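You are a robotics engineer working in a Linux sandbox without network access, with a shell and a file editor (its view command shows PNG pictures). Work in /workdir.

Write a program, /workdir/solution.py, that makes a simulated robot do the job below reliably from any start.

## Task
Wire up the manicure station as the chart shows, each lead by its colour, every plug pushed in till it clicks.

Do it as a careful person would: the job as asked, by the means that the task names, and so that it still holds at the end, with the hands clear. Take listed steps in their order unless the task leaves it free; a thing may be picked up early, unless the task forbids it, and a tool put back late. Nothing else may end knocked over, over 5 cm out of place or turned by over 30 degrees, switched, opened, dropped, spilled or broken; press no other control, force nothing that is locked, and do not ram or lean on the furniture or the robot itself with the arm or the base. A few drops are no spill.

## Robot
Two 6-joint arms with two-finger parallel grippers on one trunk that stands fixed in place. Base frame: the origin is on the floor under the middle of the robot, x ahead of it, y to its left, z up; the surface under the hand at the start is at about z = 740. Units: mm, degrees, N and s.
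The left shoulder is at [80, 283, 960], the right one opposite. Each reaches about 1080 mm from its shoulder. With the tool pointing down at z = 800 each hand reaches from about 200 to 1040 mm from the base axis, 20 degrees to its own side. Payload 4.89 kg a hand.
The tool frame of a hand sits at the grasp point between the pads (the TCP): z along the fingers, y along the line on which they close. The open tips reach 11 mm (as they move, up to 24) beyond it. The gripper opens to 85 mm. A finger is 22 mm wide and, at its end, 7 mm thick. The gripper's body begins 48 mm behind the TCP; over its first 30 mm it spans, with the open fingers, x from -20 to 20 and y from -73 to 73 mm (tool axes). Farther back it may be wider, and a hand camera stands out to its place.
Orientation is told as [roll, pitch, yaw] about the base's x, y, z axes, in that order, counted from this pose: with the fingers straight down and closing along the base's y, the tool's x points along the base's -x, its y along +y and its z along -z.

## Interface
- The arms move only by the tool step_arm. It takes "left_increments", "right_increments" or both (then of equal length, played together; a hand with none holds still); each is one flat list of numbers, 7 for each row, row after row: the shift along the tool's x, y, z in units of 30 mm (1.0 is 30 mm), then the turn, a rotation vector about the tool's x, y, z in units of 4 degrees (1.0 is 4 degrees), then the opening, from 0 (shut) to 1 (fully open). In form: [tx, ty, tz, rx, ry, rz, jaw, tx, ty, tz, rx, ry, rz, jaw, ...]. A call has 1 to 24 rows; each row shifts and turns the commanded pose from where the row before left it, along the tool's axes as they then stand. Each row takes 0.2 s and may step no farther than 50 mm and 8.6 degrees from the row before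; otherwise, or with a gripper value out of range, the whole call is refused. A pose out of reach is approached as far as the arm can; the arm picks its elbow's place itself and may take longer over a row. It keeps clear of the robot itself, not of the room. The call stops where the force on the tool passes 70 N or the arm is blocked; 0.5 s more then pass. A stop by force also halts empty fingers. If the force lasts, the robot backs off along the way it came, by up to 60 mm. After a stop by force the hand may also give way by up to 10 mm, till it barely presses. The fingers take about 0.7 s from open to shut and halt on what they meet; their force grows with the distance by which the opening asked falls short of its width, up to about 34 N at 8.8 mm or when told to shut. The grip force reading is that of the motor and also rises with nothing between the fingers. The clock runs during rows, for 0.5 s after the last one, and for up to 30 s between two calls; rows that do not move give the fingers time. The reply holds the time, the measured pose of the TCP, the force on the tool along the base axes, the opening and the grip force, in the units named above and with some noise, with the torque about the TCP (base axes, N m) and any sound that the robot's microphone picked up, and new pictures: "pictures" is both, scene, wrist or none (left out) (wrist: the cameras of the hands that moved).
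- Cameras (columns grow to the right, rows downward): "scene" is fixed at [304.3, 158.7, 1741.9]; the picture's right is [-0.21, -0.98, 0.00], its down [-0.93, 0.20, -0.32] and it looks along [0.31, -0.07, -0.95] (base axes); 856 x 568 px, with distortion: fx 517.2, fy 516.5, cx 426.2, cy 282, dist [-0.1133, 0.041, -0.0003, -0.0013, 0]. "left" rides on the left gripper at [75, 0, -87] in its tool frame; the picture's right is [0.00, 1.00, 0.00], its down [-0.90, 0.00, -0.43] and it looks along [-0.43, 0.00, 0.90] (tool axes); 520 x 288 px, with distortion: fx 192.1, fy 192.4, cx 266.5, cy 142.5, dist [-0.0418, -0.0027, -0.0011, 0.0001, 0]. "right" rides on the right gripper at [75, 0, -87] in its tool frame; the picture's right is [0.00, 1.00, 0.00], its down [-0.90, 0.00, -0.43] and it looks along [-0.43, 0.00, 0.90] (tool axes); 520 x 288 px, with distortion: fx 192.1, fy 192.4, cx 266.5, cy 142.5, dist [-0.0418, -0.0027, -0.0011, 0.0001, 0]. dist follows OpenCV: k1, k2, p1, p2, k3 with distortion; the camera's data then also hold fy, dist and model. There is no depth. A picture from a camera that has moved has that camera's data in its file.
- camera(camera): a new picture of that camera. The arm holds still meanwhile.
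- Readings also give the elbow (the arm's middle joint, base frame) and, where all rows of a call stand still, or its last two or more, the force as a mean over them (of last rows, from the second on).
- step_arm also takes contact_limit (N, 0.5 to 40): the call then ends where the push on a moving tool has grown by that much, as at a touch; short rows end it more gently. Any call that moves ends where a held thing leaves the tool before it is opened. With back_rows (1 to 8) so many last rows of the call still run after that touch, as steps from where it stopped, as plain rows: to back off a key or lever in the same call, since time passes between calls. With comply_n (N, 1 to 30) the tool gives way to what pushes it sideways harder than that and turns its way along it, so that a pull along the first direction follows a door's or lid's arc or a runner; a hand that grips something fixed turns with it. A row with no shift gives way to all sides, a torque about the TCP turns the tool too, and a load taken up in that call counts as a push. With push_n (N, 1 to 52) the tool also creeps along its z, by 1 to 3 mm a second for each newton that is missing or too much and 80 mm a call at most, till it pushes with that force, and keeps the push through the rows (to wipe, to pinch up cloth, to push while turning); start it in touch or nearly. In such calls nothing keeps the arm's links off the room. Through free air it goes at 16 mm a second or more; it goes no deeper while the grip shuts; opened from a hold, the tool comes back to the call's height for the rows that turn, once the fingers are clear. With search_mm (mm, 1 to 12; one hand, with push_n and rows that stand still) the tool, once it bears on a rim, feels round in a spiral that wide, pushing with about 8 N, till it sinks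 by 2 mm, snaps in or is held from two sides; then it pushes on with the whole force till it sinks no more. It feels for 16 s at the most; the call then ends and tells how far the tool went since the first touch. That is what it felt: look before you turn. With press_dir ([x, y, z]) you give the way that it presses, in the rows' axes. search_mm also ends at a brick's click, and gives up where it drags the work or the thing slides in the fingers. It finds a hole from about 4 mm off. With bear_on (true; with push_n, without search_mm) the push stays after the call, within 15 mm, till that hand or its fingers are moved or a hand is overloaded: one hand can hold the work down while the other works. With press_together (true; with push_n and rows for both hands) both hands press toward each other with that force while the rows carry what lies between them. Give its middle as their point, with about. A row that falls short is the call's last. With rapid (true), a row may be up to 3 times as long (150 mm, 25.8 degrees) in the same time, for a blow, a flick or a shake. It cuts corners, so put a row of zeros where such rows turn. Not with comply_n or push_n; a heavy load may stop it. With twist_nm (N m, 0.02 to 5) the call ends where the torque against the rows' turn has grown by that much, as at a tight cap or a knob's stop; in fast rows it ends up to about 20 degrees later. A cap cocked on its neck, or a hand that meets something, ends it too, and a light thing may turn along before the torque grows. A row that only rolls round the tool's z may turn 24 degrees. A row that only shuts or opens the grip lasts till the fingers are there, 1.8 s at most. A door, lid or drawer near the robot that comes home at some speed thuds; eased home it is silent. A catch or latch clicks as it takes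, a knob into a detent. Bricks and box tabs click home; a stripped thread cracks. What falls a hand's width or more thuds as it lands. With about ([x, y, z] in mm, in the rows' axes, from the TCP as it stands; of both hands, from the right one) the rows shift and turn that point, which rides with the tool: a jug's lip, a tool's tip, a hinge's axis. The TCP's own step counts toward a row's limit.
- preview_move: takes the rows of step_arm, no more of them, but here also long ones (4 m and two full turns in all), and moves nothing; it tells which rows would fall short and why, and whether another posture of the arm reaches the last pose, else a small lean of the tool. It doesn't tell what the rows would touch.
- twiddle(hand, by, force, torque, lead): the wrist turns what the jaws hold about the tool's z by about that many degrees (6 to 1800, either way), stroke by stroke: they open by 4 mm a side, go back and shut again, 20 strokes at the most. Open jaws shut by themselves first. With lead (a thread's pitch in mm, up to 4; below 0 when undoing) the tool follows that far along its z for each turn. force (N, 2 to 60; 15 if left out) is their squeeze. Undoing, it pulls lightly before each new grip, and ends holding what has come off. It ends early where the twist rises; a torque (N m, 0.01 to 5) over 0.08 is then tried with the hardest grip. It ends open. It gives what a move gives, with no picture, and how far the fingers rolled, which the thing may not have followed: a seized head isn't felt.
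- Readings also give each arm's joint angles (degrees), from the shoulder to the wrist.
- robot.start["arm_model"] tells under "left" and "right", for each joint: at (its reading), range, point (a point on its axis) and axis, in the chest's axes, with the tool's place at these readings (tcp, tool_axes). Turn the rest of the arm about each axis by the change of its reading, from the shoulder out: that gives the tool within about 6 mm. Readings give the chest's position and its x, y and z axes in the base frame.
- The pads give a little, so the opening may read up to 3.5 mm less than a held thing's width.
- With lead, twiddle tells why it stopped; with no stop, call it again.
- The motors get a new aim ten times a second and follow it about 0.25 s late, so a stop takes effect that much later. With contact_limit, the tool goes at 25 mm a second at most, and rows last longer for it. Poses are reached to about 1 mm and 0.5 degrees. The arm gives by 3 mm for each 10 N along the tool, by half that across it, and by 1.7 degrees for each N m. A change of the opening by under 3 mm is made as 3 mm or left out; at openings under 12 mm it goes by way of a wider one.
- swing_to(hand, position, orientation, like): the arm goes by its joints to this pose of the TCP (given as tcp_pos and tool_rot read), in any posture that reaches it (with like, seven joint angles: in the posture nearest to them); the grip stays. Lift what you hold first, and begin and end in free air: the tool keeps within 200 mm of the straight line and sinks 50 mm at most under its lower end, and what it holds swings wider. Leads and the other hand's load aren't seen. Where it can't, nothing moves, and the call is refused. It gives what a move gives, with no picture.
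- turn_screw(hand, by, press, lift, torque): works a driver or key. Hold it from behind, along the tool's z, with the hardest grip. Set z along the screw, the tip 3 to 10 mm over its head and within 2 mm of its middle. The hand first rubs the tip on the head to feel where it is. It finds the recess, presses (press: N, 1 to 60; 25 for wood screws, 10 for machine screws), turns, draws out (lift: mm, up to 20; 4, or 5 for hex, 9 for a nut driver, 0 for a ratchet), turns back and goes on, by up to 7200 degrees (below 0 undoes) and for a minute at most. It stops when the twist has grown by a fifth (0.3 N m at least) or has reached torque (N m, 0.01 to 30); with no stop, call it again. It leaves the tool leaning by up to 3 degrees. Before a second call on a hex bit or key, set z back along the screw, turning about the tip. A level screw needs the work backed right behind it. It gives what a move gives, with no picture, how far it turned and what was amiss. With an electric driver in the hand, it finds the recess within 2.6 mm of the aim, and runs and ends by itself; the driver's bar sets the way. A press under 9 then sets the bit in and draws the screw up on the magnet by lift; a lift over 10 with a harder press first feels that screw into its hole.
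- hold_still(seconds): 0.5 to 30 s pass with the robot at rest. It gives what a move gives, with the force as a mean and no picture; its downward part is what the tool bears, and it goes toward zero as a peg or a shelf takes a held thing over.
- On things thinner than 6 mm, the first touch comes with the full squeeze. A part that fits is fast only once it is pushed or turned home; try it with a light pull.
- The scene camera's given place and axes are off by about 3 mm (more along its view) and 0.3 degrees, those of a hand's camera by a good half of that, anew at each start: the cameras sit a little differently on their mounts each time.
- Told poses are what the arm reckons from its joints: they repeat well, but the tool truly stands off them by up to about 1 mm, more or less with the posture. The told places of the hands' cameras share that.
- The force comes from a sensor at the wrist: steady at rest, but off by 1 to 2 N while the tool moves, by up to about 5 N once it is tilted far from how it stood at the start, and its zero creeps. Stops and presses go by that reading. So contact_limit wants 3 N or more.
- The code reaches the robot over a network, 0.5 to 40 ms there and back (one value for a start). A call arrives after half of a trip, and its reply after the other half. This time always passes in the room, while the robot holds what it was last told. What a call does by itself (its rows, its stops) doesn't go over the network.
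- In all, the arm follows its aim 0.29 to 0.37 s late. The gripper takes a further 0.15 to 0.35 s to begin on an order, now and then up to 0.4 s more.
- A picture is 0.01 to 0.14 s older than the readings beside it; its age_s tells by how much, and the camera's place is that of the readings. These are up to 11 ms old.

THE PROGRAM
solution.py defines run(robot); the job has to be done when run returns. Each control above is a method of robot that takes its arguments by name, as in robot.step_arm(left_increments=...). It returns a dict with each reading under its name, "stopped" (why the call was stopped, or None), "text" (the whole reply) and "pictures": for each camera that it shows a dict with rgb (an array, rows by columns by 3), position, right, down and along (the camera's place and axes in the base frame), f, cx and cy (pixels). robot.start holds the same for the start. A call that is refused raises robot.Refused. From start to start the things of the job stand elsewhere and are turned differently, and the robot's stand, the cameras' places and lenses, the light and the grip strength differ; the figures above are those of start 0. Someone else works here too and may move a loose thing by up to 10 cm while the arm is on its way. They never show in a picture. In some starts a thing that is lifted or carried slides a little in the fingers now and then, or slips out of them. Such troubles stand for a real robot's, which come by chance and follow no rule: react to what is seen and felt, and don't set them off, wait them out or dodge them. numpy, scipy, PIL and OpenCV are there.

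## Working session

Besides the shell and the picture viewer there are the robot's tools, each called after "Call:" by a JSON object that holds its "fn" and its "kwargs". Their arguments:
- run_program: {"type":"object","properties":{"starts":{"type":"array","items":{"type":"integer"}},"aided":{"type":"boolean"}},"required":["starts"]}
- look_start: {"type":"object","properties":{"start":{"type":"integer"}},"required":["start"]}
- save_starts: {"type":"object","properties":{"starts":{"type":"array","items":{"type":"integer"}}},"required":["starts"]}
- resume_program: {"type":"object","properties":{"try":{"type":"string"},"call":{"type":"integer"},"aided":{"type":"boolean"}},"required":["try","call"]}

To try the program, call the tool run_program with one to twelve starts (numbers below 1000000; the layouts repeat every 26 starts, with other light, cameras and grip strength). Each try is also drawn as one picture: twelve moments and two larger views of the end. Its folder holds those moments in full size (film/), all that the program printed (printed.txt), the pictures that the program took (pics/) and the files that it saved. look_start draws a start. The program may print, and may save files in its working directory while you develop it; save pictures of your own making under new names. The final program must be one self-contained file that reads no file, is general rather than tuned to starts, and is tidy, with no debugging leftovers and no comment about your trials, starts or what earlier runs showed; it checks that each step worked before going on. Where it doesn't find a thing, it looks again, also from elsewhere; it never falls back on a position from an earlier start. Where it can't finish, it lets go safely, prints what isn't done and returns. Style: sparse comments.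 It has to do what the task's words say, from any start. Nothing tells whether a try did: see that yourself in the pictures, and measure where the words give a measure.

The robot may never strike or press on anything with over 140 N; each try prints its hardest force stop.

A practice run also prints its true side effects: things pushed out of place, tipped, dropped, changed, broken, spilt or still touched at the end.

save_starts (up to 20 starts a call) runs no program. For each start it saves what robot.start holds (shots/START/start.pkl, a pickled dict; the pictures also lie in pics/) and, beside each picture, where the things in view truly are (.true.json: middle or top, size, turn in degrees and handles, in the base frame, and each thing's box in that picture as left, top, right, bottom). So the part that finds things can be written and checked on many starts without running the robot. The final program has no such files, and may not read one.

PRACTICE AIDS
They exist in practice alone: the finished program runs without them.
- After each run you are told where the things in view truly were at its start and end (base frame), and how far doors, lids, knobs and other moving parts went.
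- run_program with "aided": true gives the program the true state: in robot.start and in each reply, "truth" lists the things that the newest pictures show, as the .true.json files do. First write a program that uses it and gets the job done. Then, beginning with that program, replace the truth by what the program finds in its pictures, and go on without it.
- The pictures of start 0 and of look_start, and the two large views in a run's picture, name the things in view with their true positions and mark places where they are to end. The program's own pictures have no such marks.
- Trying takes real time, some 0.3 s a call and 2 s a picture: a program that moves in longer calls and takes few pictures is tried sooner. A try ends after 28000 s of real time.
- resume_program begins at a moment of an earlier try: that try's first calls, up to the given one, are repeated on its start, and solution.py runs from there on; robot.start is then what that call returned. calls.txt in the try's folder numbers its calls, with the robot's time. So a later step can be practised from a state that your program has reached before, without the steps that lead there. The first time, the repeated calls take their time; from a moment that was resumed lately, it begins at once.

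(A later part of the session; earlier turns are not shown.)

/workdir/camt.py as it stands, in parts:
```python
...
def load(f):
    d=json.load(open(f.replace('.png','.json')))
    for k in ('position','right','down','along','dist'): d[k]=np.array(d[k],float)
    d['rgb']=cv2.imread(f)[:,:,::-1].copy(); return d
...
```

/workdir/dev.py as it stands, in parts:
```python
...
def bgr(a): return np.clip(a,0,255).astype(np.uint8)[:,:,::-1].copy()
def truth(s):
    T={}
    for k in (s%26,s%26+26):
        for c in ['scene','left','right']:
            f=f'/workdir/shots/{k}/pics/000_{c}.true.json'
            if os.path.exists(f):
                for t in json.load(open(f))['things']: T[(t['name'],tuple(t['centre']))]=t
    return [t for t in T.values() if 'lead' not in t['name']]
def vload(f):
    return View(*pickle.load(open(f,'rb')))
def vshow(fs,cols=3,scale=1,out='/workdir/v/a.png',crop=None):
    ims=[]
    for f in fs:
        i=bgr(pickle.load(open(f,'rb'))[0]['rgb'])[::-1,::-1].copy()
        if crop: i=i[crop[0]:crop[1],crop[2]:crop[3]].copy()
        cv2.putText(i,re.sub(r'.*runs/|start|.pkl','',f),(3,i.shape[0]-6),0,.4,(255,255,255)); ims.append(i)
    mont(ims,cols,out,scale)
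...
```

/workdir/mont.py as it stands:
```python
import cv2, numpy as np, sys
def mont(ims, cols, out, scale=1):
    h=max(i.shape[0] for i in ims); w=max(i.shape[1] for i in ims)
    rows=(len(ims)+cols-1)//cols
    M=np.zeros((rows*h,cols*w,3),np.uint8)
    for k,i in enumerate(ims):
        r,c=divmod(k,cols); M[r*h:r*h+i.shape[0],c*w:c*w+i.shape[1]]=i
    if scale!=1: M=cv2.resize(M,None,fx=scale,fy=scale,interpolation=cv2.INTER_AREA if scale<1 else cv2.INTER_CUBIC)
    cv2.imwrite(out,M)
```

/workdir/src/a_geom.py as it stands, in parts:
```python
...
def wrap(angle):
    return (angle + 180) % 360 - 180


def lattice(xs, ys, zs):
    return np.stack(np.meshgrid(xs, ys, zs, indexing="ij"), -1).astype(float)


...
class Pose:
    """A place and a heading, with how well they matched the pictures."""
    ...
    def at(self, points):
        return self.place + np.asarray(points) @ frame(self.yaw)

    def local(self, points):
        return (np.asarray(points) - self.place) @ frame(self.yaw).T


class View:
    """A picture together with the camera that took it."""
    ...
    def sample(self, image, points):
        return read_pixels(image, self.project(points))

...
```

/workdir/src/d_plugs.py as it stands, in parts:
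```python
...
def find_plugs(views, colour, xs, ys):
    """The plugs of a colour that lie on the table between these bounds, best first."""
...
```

```bash
cd /workdir && cat > t5.py <<'E'
from dev import *
ims=[]
for s in range(26):
    i=cv2.imread(f'shots/{s}/pics/000_scene.png')
    T=truth(s)
    j=json.load(open(f'shots/{s}/pics/000_scene.json'))
    pic=load(f'shots/{s}/pics/000_scene.png')
    v=View(pic)
    hub=[t for t in T if 'hub' in t['name']][0]['centre']
    P=lattice(np.arange(hub[0]+130,hub[0]-420,-1.6),np.arange(560,-560,-1.6),745)[:,:,0]
    im=bgr(v.sample(v.rgb,P))
    cv2.putText(im,str(s),(5,20),0,.7,(0,0,255),2)
    ims.append(im)
mont(ims[:9],3,'v/a.png',0.9); mont(ims[9:18],3,'v/b.png',0.9); mont(ims[18:],3,'v/c.png',0.9)
E
python t5.py
```

```text
Traceback (most recent call last):
  File "/workdir/t5.py", line 9, in <module>
    hub=[t for t in T if 'hub' in t['name']][0]['centre']
        ~~~~~~~~~~~~~~~~~~~~~~~~~~~~~~~~~~~~^^^
IndexError: list index out of range
```

```bash
cd /workdir && sed -i "s/hub=\[t for t in T if 'hub' in t\['name'\]\]\[0\]\['centre'\]/hub=[np.median([t['centre'][0] for t in T if t['centre'][2]>760]),0]/" t5.py && python t5.py; python -c "
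from dev import *
for t in truth(0): print(t)
" | cut -c1-250
```

```text
{'name': 'purple plug', 'centre': [593.0, 213.0, 746.0], 'size': [13.0, 13.0, 48.0], 'yaw': -70.0, 'tilt': 90, 'foot_top_z': [740.0, 753.0], 'box': [462, 63, 473, 84]}
{'name': 'purple plug', 'centre': [620.0, 138.0, 746.0], 'size': [13.0, 13.0, 48.0], 'yaw': -70.0, 'tilt': 90, 'foot_top_z': [740.0, 753.0], 'box': [430, 75, 439, 95]}
{'name': 'yellow plug', 'centre': [565.0, 361.0, 746.0], 'size': [13.0, 13.0, 48.0], 'yaw': -78.0, 'tilt': 90, 'foot_top_z': [740.0, 753.0], 'box': [515, 55, 528, 76]}
{'name': 'yellow plug', 'centre': [582.0, 283.0, 746.0], 'size': [13.0, 13.0, 48.0], 'yaw': -78.0, 'tilt': 90, 'foot_top_z': [740.0, 753.0], 'box': [487, 59, 500, 81]}
{'name': 'green plug', 'centre': [579.0, 38.0, 747.0], 'size': [13.0, 13.0, 48.0], 'yaw': -96.0, 'tilt': 88, 'foot_top_z': [740.0, 754.0], 'box': [392, 54, 404, 76]}
{'name': 'green plug', 'centre': [575.0, -42.0, 746.0], 'size': [13.0, 13.0, 48.0], 'yaw': -96.0, 'tilt': 90, 'foot_top_z': [740.0, 753.0], 'box': [358, 50, 369, 73]}
{'name': 'red plug', 'centre': [676.0, 44.0, 746.0], 'size': [13.0, 13.0, 48.0], 'yaw': -96.0, 'tilt': 90, 'foot_top_z': [740.0, 753.0], 'box': [384, 98, 395, 117]}
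{'name': 'red plug', 'centre': [668.0, -35.0, 746.0], 'size': [13.0, 13.0, 48.0], 'yaw': -95.0, 'tilt': 90, 'foot_top_z': [740.0, 753.0], 'box': [353, 95, 363, 114]}
{'name': 'blue plug', 'centre': [651.0, -171.0, 746.0], 'size': [13.0, 13.0, 68.0], 'yaw': -99.0, 'tilt': 90, 'foot_top_z': [740.0, 753.0], 'box': [297, 82, 307, 112]}
{'name': 'blue plug', 'centre': [639.0, -250.0, 746.0], 'size': [13.0, 13.0, 68.0], 'yaw': -99.0, 'tilt': 90, 'foot_top_z': [740.0, 753.0], 'box': [264, 76, 273, 105]}
{'name': 'drill unit', 'centre': [795.0, -193.0, 770.0], 'size': [120.0, 110.0, 60.0], 'yaw': -96.0, 'tilt': 0, 'foot_top_z': [740.0, 800.0], 'box': [222, 187, 282, 244]}
{'name': 'mini curing lamp', 'centre': [805.0, 385.0, 778.0], 'size': [140.0, 110.0, 76.0], 'yaw': -90.0, 'tilt': 0, 'foot_top_z': [740.0, 816.0], 'box': [467, 135, 540, 184]}
numpy/_core/fromnumeric.py:3860: RuntimeWarning: Mean of empty slice.
  return _methods._mean(a, axis=axis, dtype=dtype,
numpy/_core/_methods.py:144: RuntimeWarning: invalid value encountered in scalar divide
  ret = ret.dtype.type(ret / rcount)
Traceback (most recent call last):
  File "/workdir/t5.py", line 10, in <module>
    P=lattice(np.arange(hub[0]+130,hub[0]-420,-1.6),np.arange(560,-560,-1.6),745)[:,:,0]
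              ~~~~~~~~~^^^^^^^^^^^^^^^^^^^^^^^^^^^^
ValueError: arange: cannot compute length
```

```bash
cd /workdir && cat > t5.py <<'E'
from dev import *
ims=[]
for s in range(26):
    T=truth(s)
    v=View(load(f'shots/{s}/pics/000_scene.png'))
    xs=[t['centre'][0] for t in T if t['centre'][2]>760]
    x=np.median(xs) if xs else 880
    P=lattice(np.arange(x+130,x-420,-1.6),np.arange(560,-560,-1.6),745)[:,:,0]
    im=bgr(v.sample(v.rgb,P))
    cv2.putText(im,str(s),(5,20),0,.7,(0,0,255),2)
    ims.append(im)
mont(ims[:9],3,'v/a.png',0.9); mont(ims[9:18],3,'v/b.png',0.9); mont(ims[18:],3,'v/c.png',0.9)
E
python t5.py
```

```text
(no output)
```

View /workdir/v/a.png

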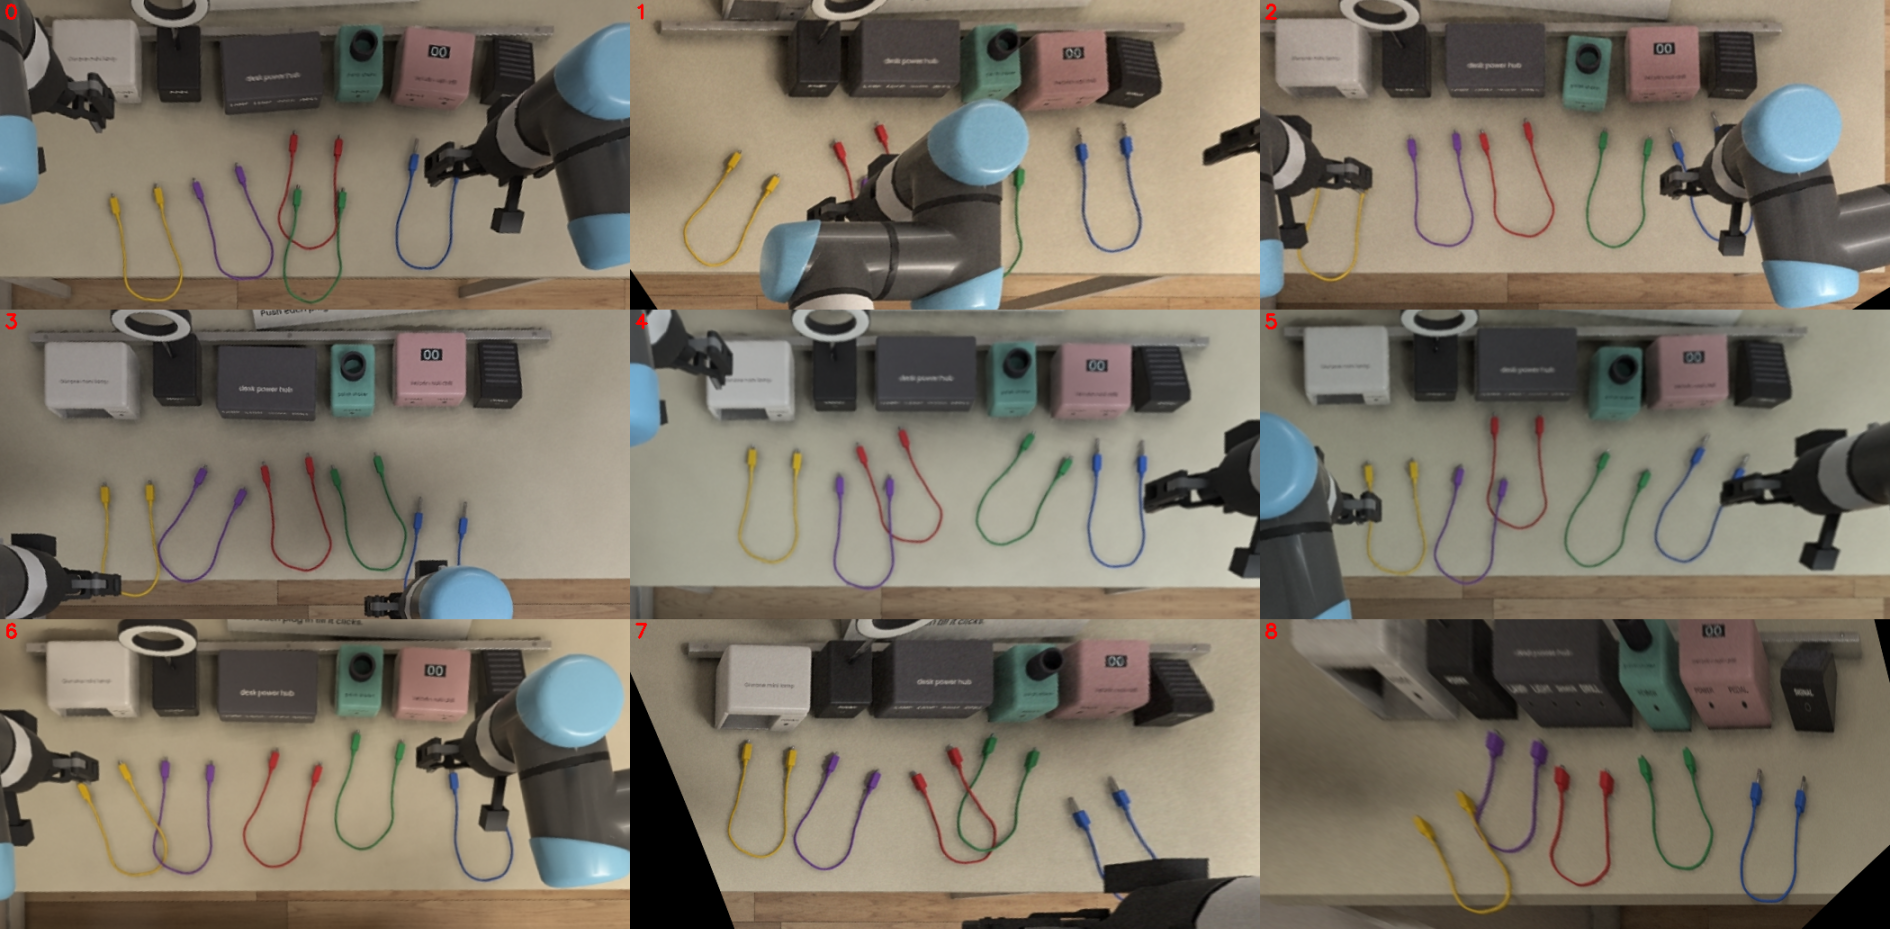

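View /workdir/v/b.png

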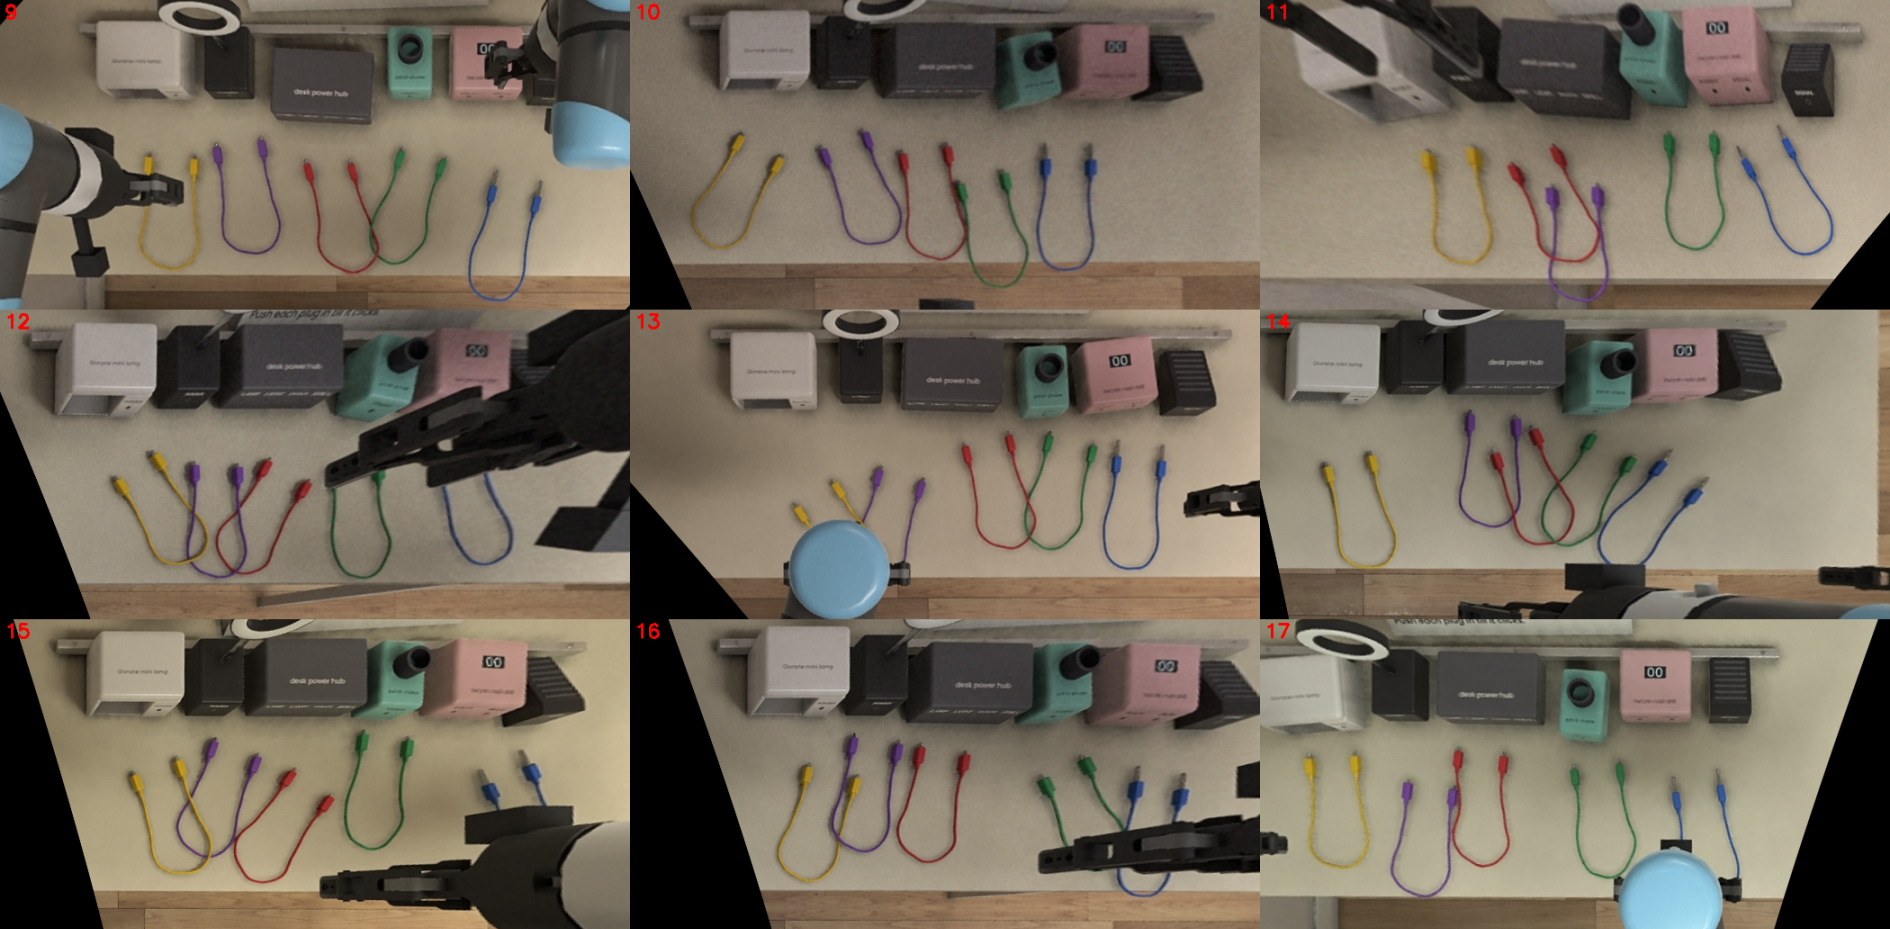

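View /workdir/v/c.png

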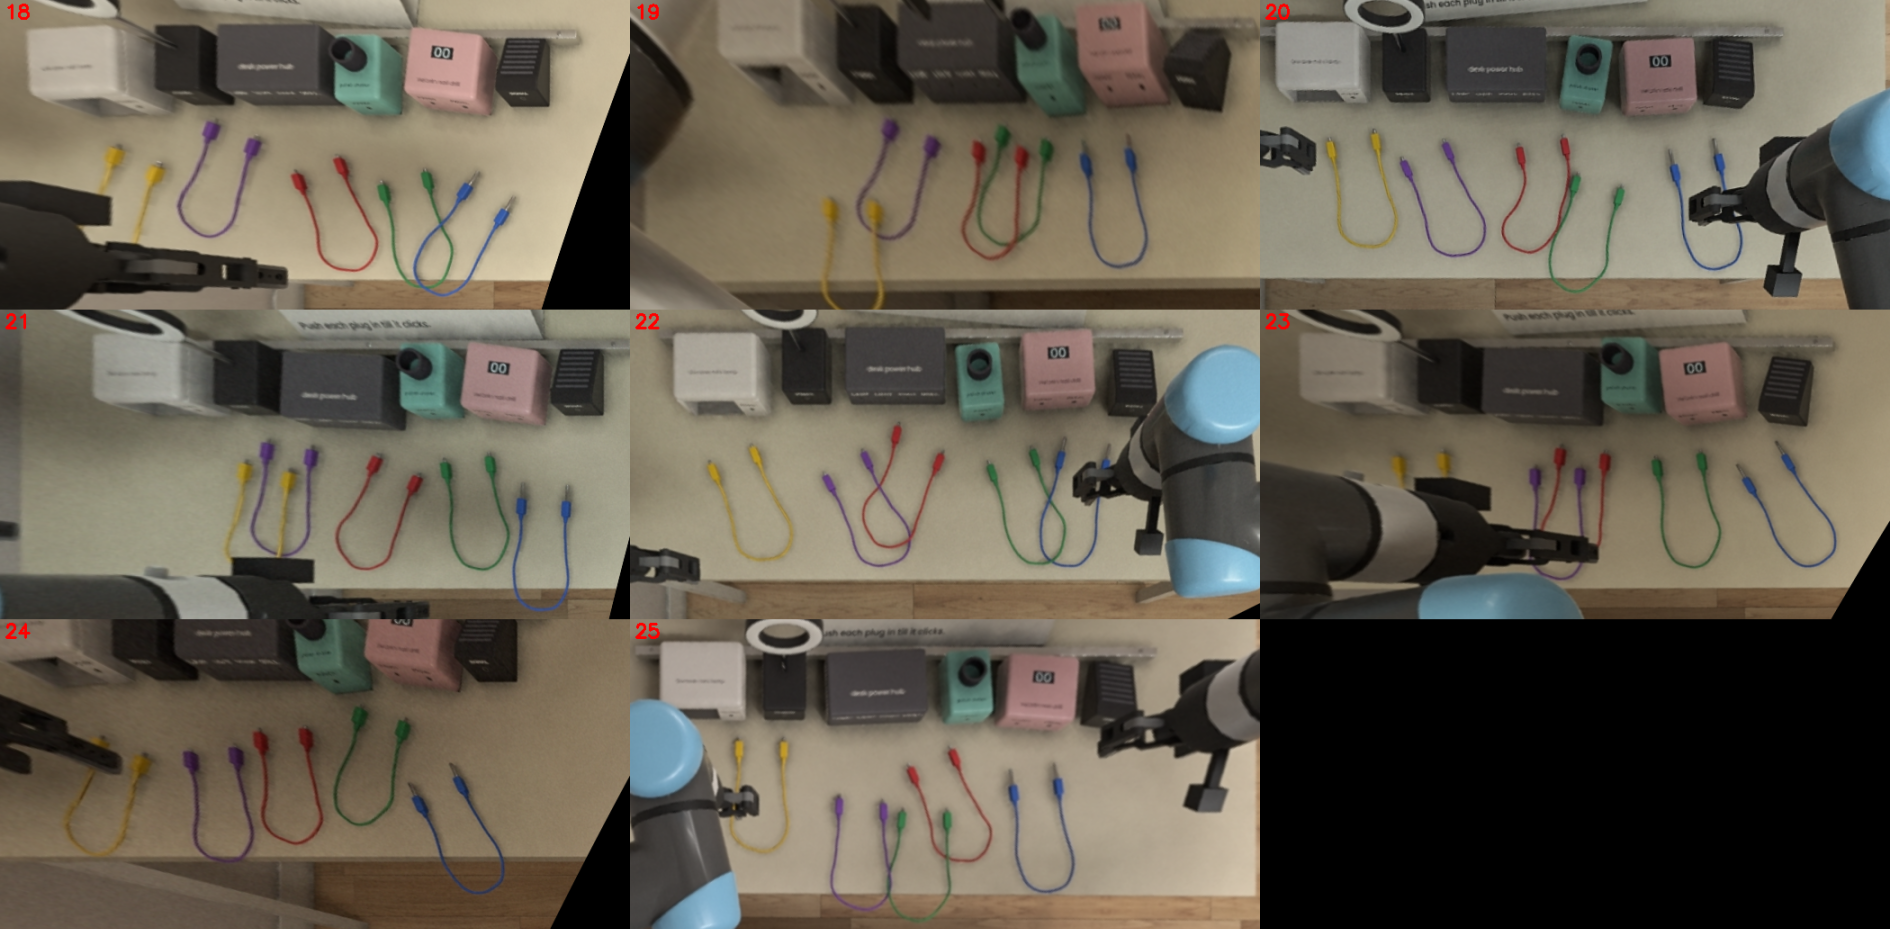

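```bash
cd /workdir && grep -n "relay\|close yellow" runs/010_start5/log.txt | tail -12 | cut -c1-120; python -c "
from dev import *
import glob
f5=sorted(glob.glob('runs/010_start5/v*.pkl'))
print(f5[-16:])
vshow(['runs/010_start0/v310_right.pkl','runs/010_start0/v311_right.pkl','runs/010_start0/v313_right.pkl']+f5[-6:-3],2,1.7)
"
```

```text
230:[405 t612] close yellow <784.1,261.4 26.0 s0.71>
232:[405 t612] relay [781.5 261.4 746.5] 0.0
239:[422 t639] close yellow <784.9,259.5 36.6 s0.66>
241:[422 t639] relay [781.5 259.5 746.5] 0.0
248:[439 t664] close yellow <784.0,260.3 23.5 s0.68>
250:[439 t664] relay [781.5 260.3 746.5] 0.0
257:[457 t690] close yellow <784.4,259.6 30.6 s0.67>
259:[457 t690] relay [781.5 259.6 746.5] 0.0
266:[475 t718] close yellow <783.2,259.5 22.5 s0.71>
268:[475 t718] relay [781.5 259.5 746.5] 0.0
275:[493 t747] close yellow <790.0,256.8 31.7 s0.67>
277:[493 t747] relay [781.5 256.8 746.5] 0.0
['runs/010_start5/v436_left.pkl', 'runs/010_start5/v436_right.pkl', 'runs/010_start5/v438_left.pkl', 'runs/010_start5/v439_left.pkl', 'runs/010_start5/v454_left.pkl', 'runs/010_start5/v454_right.pkl', 'runs/010_start5/v456_left.pkl', 'runs/010_start5/v457_left.pkl', 'runs/010_start5/v472_left.pkl', 'runs/010_start5/v472_right.pkl', 'runs/010_start5/v474_left.pkl', 'runs/010_start5/v475_left.pkl', 'runs/010_start5/v490_left.pkl', 'runs/010_start5/v490_right.pkl', 'runs/010_start5/v492_left.pkl', 'runs/010_start5/v493_left.pkl']
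```

View /workdir/v/a.png

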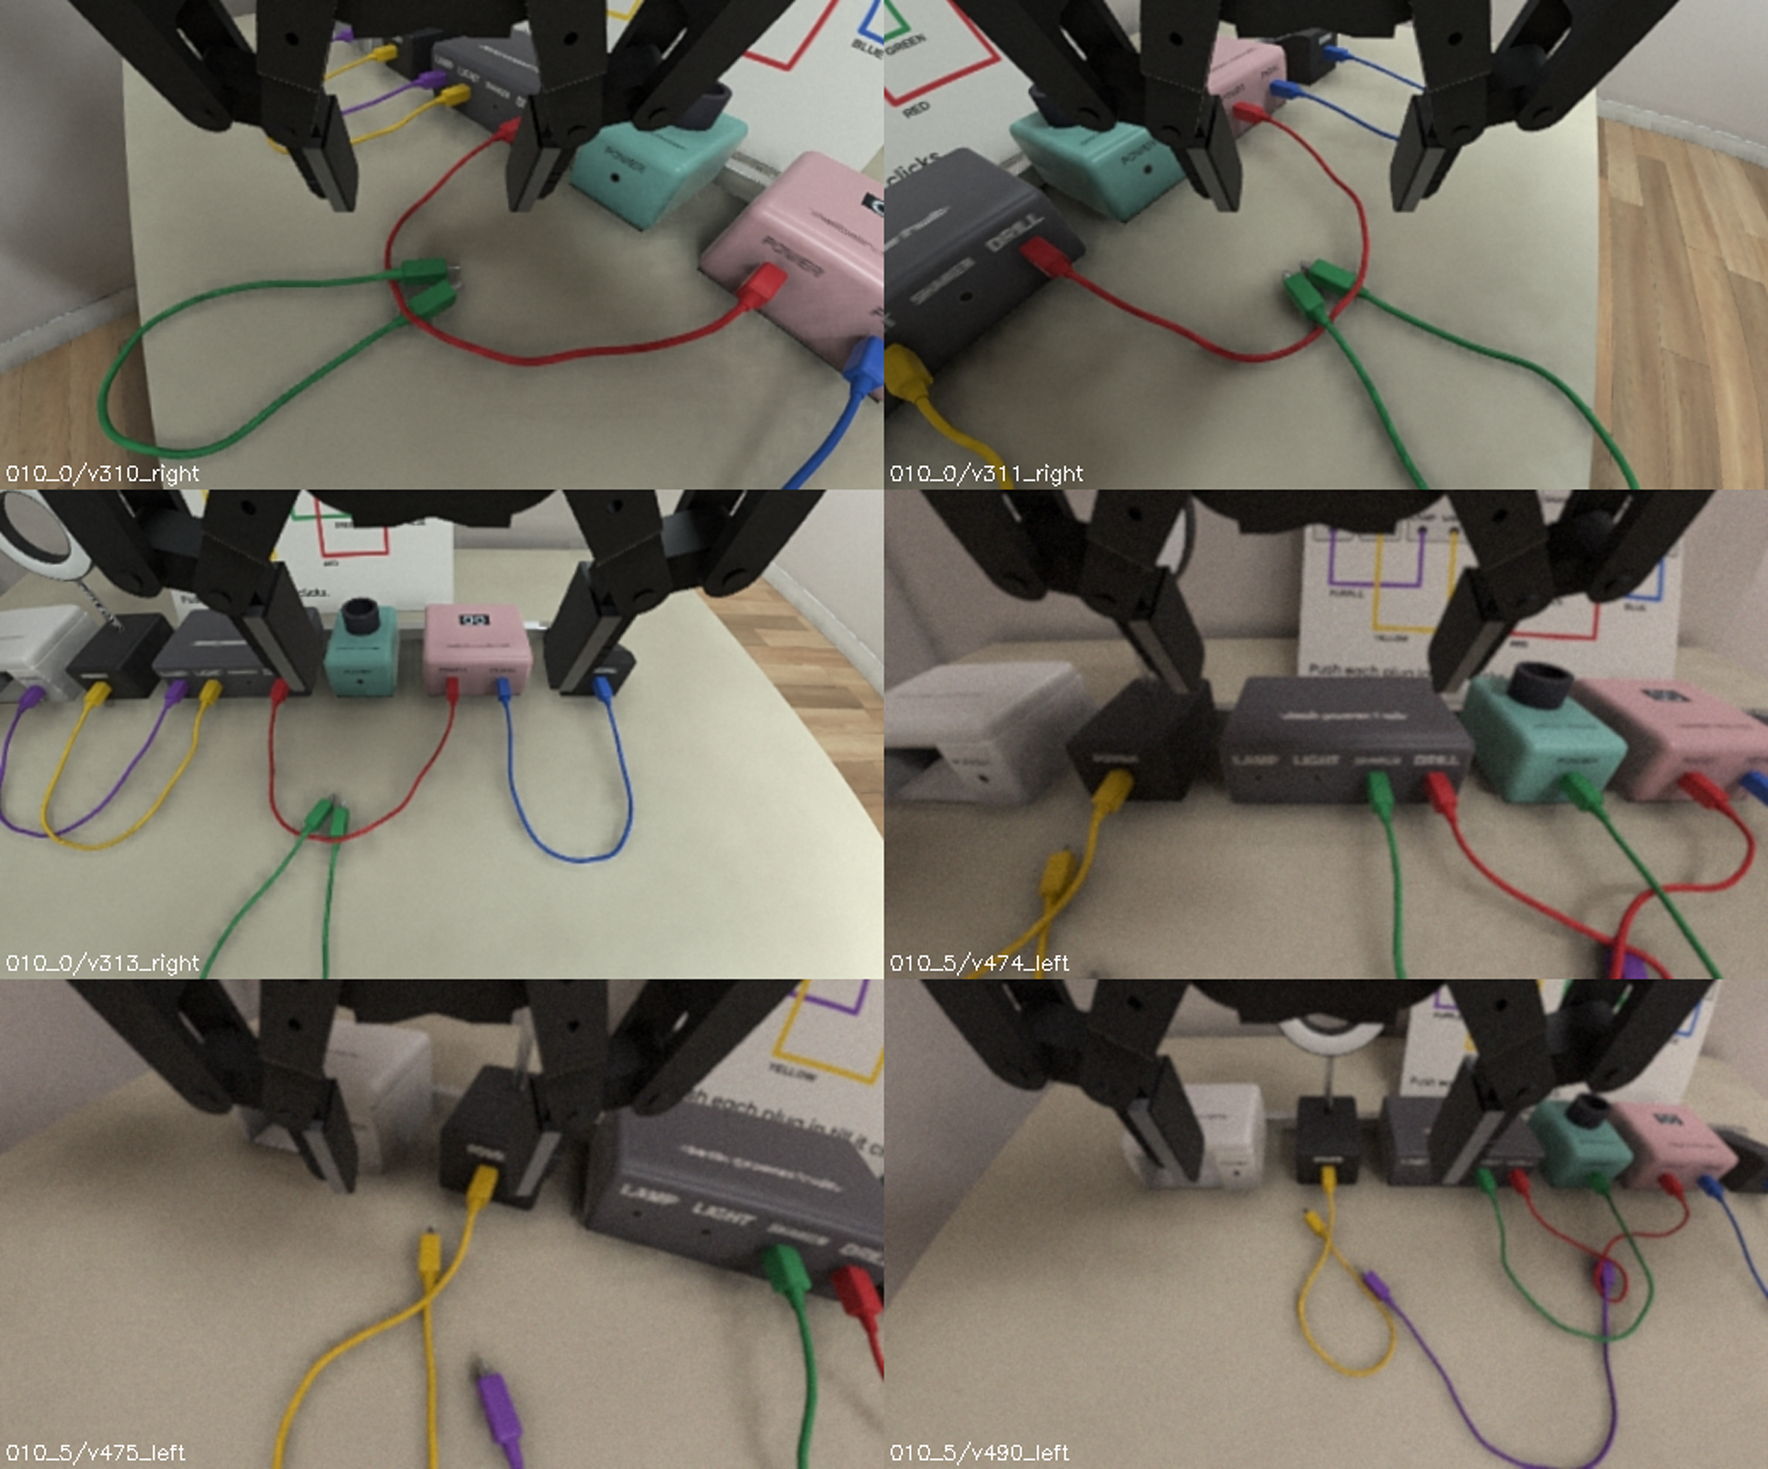

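```bash
cd /workdir && cat >> dev.py <<'E'
def tplugs(d,n):
    out=[]
    for t in pickle.load(open(f'{d}/t{n:03d}.pkl','rb')):
        if 'plug' in t['name']:
            c=t['name'].split()[0]; p=Pose(np.array(t['centre'],float),wrap(t['yaw']+90),t['tilt'])
            if c=='blue': p.place=p.at([-10,0,0])
            out.append((c,p))
    return out
def closes(pattern):
    for d in sorted(glob.glob(pattern)):
        for l in open(d+'/log.txt'):
            m=re.match(r'\[(\d+) t\d+\] close (\w+)',l)
            if m:
                f=glob.glob(f'{d}/v{int(m[1]):03d}_*.pkl')
                if f and os.path.exists(f'{d}/t{int(m[1]):03d}.pkl'): yield d,int(m[1]),m[2],f[0]
def overviews(pattern):
    for d in sorted(glob.glob(pattern)):
        for f in sorted(glob.glob(d+'/v*_left.pkl')):
            n=int(re.search(r'v(\d+)_',f)[1]); g=f.replace('left','right')
            if n>3 and os.path.exists(g) and os.path.exists(f'{d}/t{n:03d}.pkl'): yield d,n,[f,g]
E
cat > t6.py <<'E'
from dev import *
import time
pat=sys.argv[1]
E=[];t0=time.time();k=0
for d,n,c,f in closes(pat):
    v=vload(f); T=[p for cc,p in tplugs(d,n) if cc==c and p.place[2]<760]
    if not T: continue
    aim=v.tcp[:2]
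    p=min(T,key=lambda p:np.linalg.norm(p.place[:2]-aim))
    F=find_plugs([v],c,p.place[0]+np.array([-130,130]),p.place[1]+np.array([-130,130])); k+=1
    q=min(F,key=lambda q:np.linalg.norm(q.place-p.place),default=None)
    if q is None: print(d,n,c,'MISS',p); continue
    e=p.local(q.place)[:2]; ey=wrap(q.yaw-p.yaw); E.append([*e,ey,q.score])
    if np.abs(e).max()>2.2 or abs(ey)>5 or q.score<0.75: print(d[5:],n,c,'true',p,p.place[2],'got',q,e,round(ey,1))
E=np.array(E); print(len(E),'med',np.median(E,0).round(2).tolist(),'mad',(1.48*np.median(np.abs(E-np.median(E,0)),0)).round(2).tolist(),(time.time()-t0)/k)
E
python t6.py 'runs/010*'
```

```text
010_start0 43 red true <676.0,44.0 -6.0 s90.00> 746.0 got <673.7,44.5 -4.8 s0.92> [-2.4  0.2] 1.2
010_start0 124 blue true <652.2,-270.9 -12.0 s90.00> 746.0 got <649.9,-270.2 -12.3 s0.86> [-2.4  0.2] -0.3
010_start0 225 yellow true <584.0,282.0 14.0 s90.00> 746.0 got <581.8,281.5 14.7 s0.77> [-2.2  0.1] 0.7
010_start0 310 green true <592.0,-62.0 0.0 s90.00> 746.0 got <597.9,-54.1 -85.0 s0.56> [5.9 7.9] -85.0
010_start0 311 green true <600.0,-42.0 -26.0 s85.00> 748.0 got <598.9,-50.3 49.0 s0.62> [ 2.7 -7.9] 75.0
010_start0 312 green true <592.0,-62.0 0.0 s90.00> 746.0 got <598.2,-53.8 -86.3 s0.56> [6.2 8.2] -86.3
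010_start0 316 green true <592.0,-62.0 0.0 s90.00> 746.0 got <598.2,-54.2 -85.2 s0.56> [6.2 7.8] -85.2
010_start0 317 green true <600.0,-42.0 -26.0 s85.00> 748.0 got <599.2,-50.3 48.2 s0.62> [ 2.9 -7.8] 74.2
010_start0 318 green true <592.0,-62.0 0.0 s90.00> 746.0 got <598.2,-54.2 -87.2 s0.56> [6.2 7.8] -87.2
010_start0 322 green true <592.0,-62.0 0.0 s90.00> 746.0 got <598.1,-54.2 -85.5 s0.56> [6.1 7.8] -85.5
010_start0 323 green true <600.0,-42.0 -26.0 s85.00> 748.0 got <599.0,-50.4 48.6 s0.62> [ 2.7 -8. ] 74.6
010_start0 324 green true <592.0,-62.0 0.0 s90.00> 746.0 got <598.0,-53.9 -85.8 s0.57> [6.  8.1] -85.8
010_start0 328 green true <592.0,-62.0 0.0 s90.00> 746.0 got <598.4,-53.7 -84.9 s0.56> [6.4 8.3] -84.9
010_start0 329 green true <600.0,-42.0 -26.0 s85.00> 748.0 got <599.2,-49.9 49.0 s0.61> [ 2.8 -7.5] 75.0
010_start0 330 green true <592.0,-62.0 0.0 s90.00> 746.0 got <597.9,-54.0 -86.4 s0.57> [5.9 8. ] -86.4
010_start0 334 green true <592.0,-62.0 0.0 s90.00> 746.0 got <598.1,-53.8 -86.7 s0.56> [6.1 8.2] -86.7
010_start0 335 green true <600.0,-42.0 -26.0 s85.00> 748.0 got <599.1,-50.6 49.2 s0.61> [ 3.  -8.1] 75.2
010_start0 336 green true <592.0,-62.0 0.0 s90.00> 746.0 got <597.8,-53.8 -86.8 s0.57> [5.8 8.2] -86.8
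010_start13 293 yellow true <656.0,257.0 66.0 s90.00> 746.0 got <655.2,254.8 65.8 s0.92> [-2.4 -0.2] -0.2
010_start14 109 red true <779.0,65.0 29.0 s89.00> 747.0 got <778.1,64.4 28.6 s0.65> [-1.1 -0.1] -0.4
010_start14 154 blue true <720.1,-148.8 -38.0 s90.00> 746.0 got <719.1,-146.5 -37.8 s0.90> [-2.2  1.2] 0.2
010_start14 182 blue true <673.2,-236.3 -61.0 s90.00> 746.0 got <673.0,-233.8 -61.1 s0.88> [-2.2  1.1] -0.1
010_start14 319 yellow true <711.0,435.0 44.0 s90.00> 746.0 got <709.1,433.5 44.2 s0.90> [-2.4  0.3] 0.2
010_start15 37 green true <843.0,-160.0 -7.0 s90.00> 746.0 got <840.4,-159.1 -7.2 s0.87> [-2.6  0.6] -0.2
010_start15 60 green true <854.0,-80.0 -13.0 s90.00> 746.0 got <851.2,-79.1 -12.6 s0.77> [-3.   0.2] 0.4
010_start15 84 purple true <813.0,109.0 -19.0 s90.00> 746.0 got <810.8,109.4 -19.7 s0.91> [-2.2 -0.3] -0.7
010_start15 134 blue true <802.9,-380.2 25.0 s90.00> 746.0 got <800.0,-380.3 25.2 s0.85> [-2.7  1.2] 0.2
010_start15 165 blue true <768.7,-306.7 22.0 s90.00> 746.0 got <765.7,-307.1 22.5 s0.88> [-3.   0.8] 0.5
010_start15 196 red true <789.0,50.0 -34.0 s90.00> 746.0 got <786.3,52.0 -33.6 s0.92> [-3.4  0.1] 0.4
010_start15 219 red true <745.0,-18.0 -35.0 s90.00> 746.0 got <743.5,-16.2 -35.2 s0.91> [-2.3  0.6] -0.2
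010_start15 239 red true <769.0,-55.0 -28.0 s90.00> 746.0 got <766.2,-53.6 -28.2 s0.91> [-3.2 -0.1] -0.2
010_start15 261 yellow true <806.0,240.0 16.0 s90.00> 746.0 got <803.8,239.1 15.5 s0.92> [-2.3 -0.2] -0.5
010_start15 282 yellow true <782.0,317.0 27.0 s90.00> 746.0 got <779.9,315.2 27.4 s0.89> [-2.7 -0.7] 0.4
010_start3 60 green true <794.0,-107.0 16.0 s90.00> 746.0 got <791.0,-107.7 16.4 s0.85> [-3.1  0.2] 0.4
010_start3 83 green true <772.0,-29.0 10.0 s90.00> 746.0 got <769.7,-29.2 11.2 s0.91> [-2.3  0.2] 1.2
010_start3 134 red true <794.0,15.0 16.0 s90.00> 746.0 got <791.7,14.8 16.9 s0.75> [-2.2  0.5] 0.9
010_start3 229 yellow true <742.0,380.0 2.0 s90.00> 746.0 got <739.7,380.7 2.8 s0.89> [-2.2  0.8] 0.8
010_start3 255 yellow true <747.0,297.0 8.0 s90.00> 746.0 got <744.1,297.7 8.5 s0.75> [-2.8  1.1] 0.5
010_start3 272 yellow true <717.0,277.0 -33.0 s90.00> 747.0 got <714.5,278.5 -33.8 s0.91> [-2.9 -0.1] -0.8
010_start3 289 yellow true <701.0,262.0 -40.0 s90.00> 746.0 got <698.8,263.1 -40.6 s0.91> [-2.4 -0.6] -0.6
010_start3 316 blue true <693.1,-176.8 -7.0 s90.00> 746.0 got <690.8,-176.2 -6.5 s0.88> [-2.3  0.3] 0.5
010_start5 68 blue true <716.2,-294.3 -28.0 s90.00> 746.0 got <713.8,-293.0 -27.7 s0.89> [-2.7 -0. ] 0.3
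010_start5 148 green true <710.0,-127.0 -25.0 s90.00> 746.0 got <707.7,-126.3 -24.8 s0.90> [-2.4 -0.4] 0.2
010_start5 209 green true <732.0,-86.0 -3.0 s90.00> 746.0 got <730.4,-85.3 -3.0 s0.75> [-1.6  0.6] 0.0
010_start5 254 yellow true <744.0,278.0 66.0 s90.00> 746.0 got <742.9,275.9 65.8 s0.71> [-2.3  0.1] -0.2
010_start5 271 yellow true <756.0,276.0 58.0 s90.00> 746.0 got <754.1,273.7 57.4 s0.71> [-3.   0.4] -0.6
010_start5 287 yellow true <762.0,273.0 53.0 s90.00> 746.0 got <760.6,271.1 52.6 s0.71> [-2.4 -0.1] -0.4
010_start5 305 yellow true <770.0,271.0 46.0 s90.00> 746.0 got <768.1,268.7 45.1 s0.66> [-3.  -0.3] -0.9
010_start5 321 yellow true <777.0,269.0 44.0 s90.00> 746.0 got <775.3,266.7 42.6 s0.66> [-2.8 -0.5] -1.4
010_start5 337 yellow true <781.0,267.0 41.0 s90.00> 746.0 got <779.2,265.4 39.1 s0.68> [-2.4 -0. ] -1.9
010_start5 354 yellow true <785.0,266.0 39.0 s90.00> 746.0 got <783.4,264.5 37.8 s0.68> [-2.2 -0.2] -1.2
010_start5 371 yellow true <787.0,265.0 25.0 s90.00> 746.0 got <783.7,262.6 24.1 s0.71> [-4.  -0.8] -0.9
010_start5 387 yellow true <789.0,264.0 36.0 s90.00> 746.0 got <786.0,261.8 37.6 s0.72> [-3.7 -0.1] 1.6
010_start5 405 yellow true <787.0,263.0 26.0 s90.00> 746.0 got <784.1,261.4 26.0 s0.68> [-3.3 -0.1] -0.0
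010_start5 422 yellow true <788.0,263.0 36.0 s90.00> 746.0 got <784.9,259.5 36.5 s0.66> [-4.5 -1. ] 0.5
010_start5 439 yellow true <787.0,262.0 21.0 s90.00> 746.0 got <784.0,260.3 23.6 s0.69> [-3.4 -0.5] 2.6
010_start5 457 yellow true <788.0,262.0 30.0 s90.00> 746.0 got <784.4,259.6 30.6 s0.69> [-4.3 -0.2] 0.6
010_start5 475 yellow true <787.0,262.0 21.0 s90.00> 746.0 got <783.2,259.5 22.5 s0.69> [-4.5 -1. ] 1.5
010_start5 493 yellow true <793.0,259.0 32.0 s90.00> 746.0 got <790.0,256.8 31.7 s0.68> [-3.7 -0.3] -0.3
96 med [-1.84, 0.12, 0.16, 0.88] mad [1.08, 0.82, 0.68, 0.05] 0.27026177446047467
```

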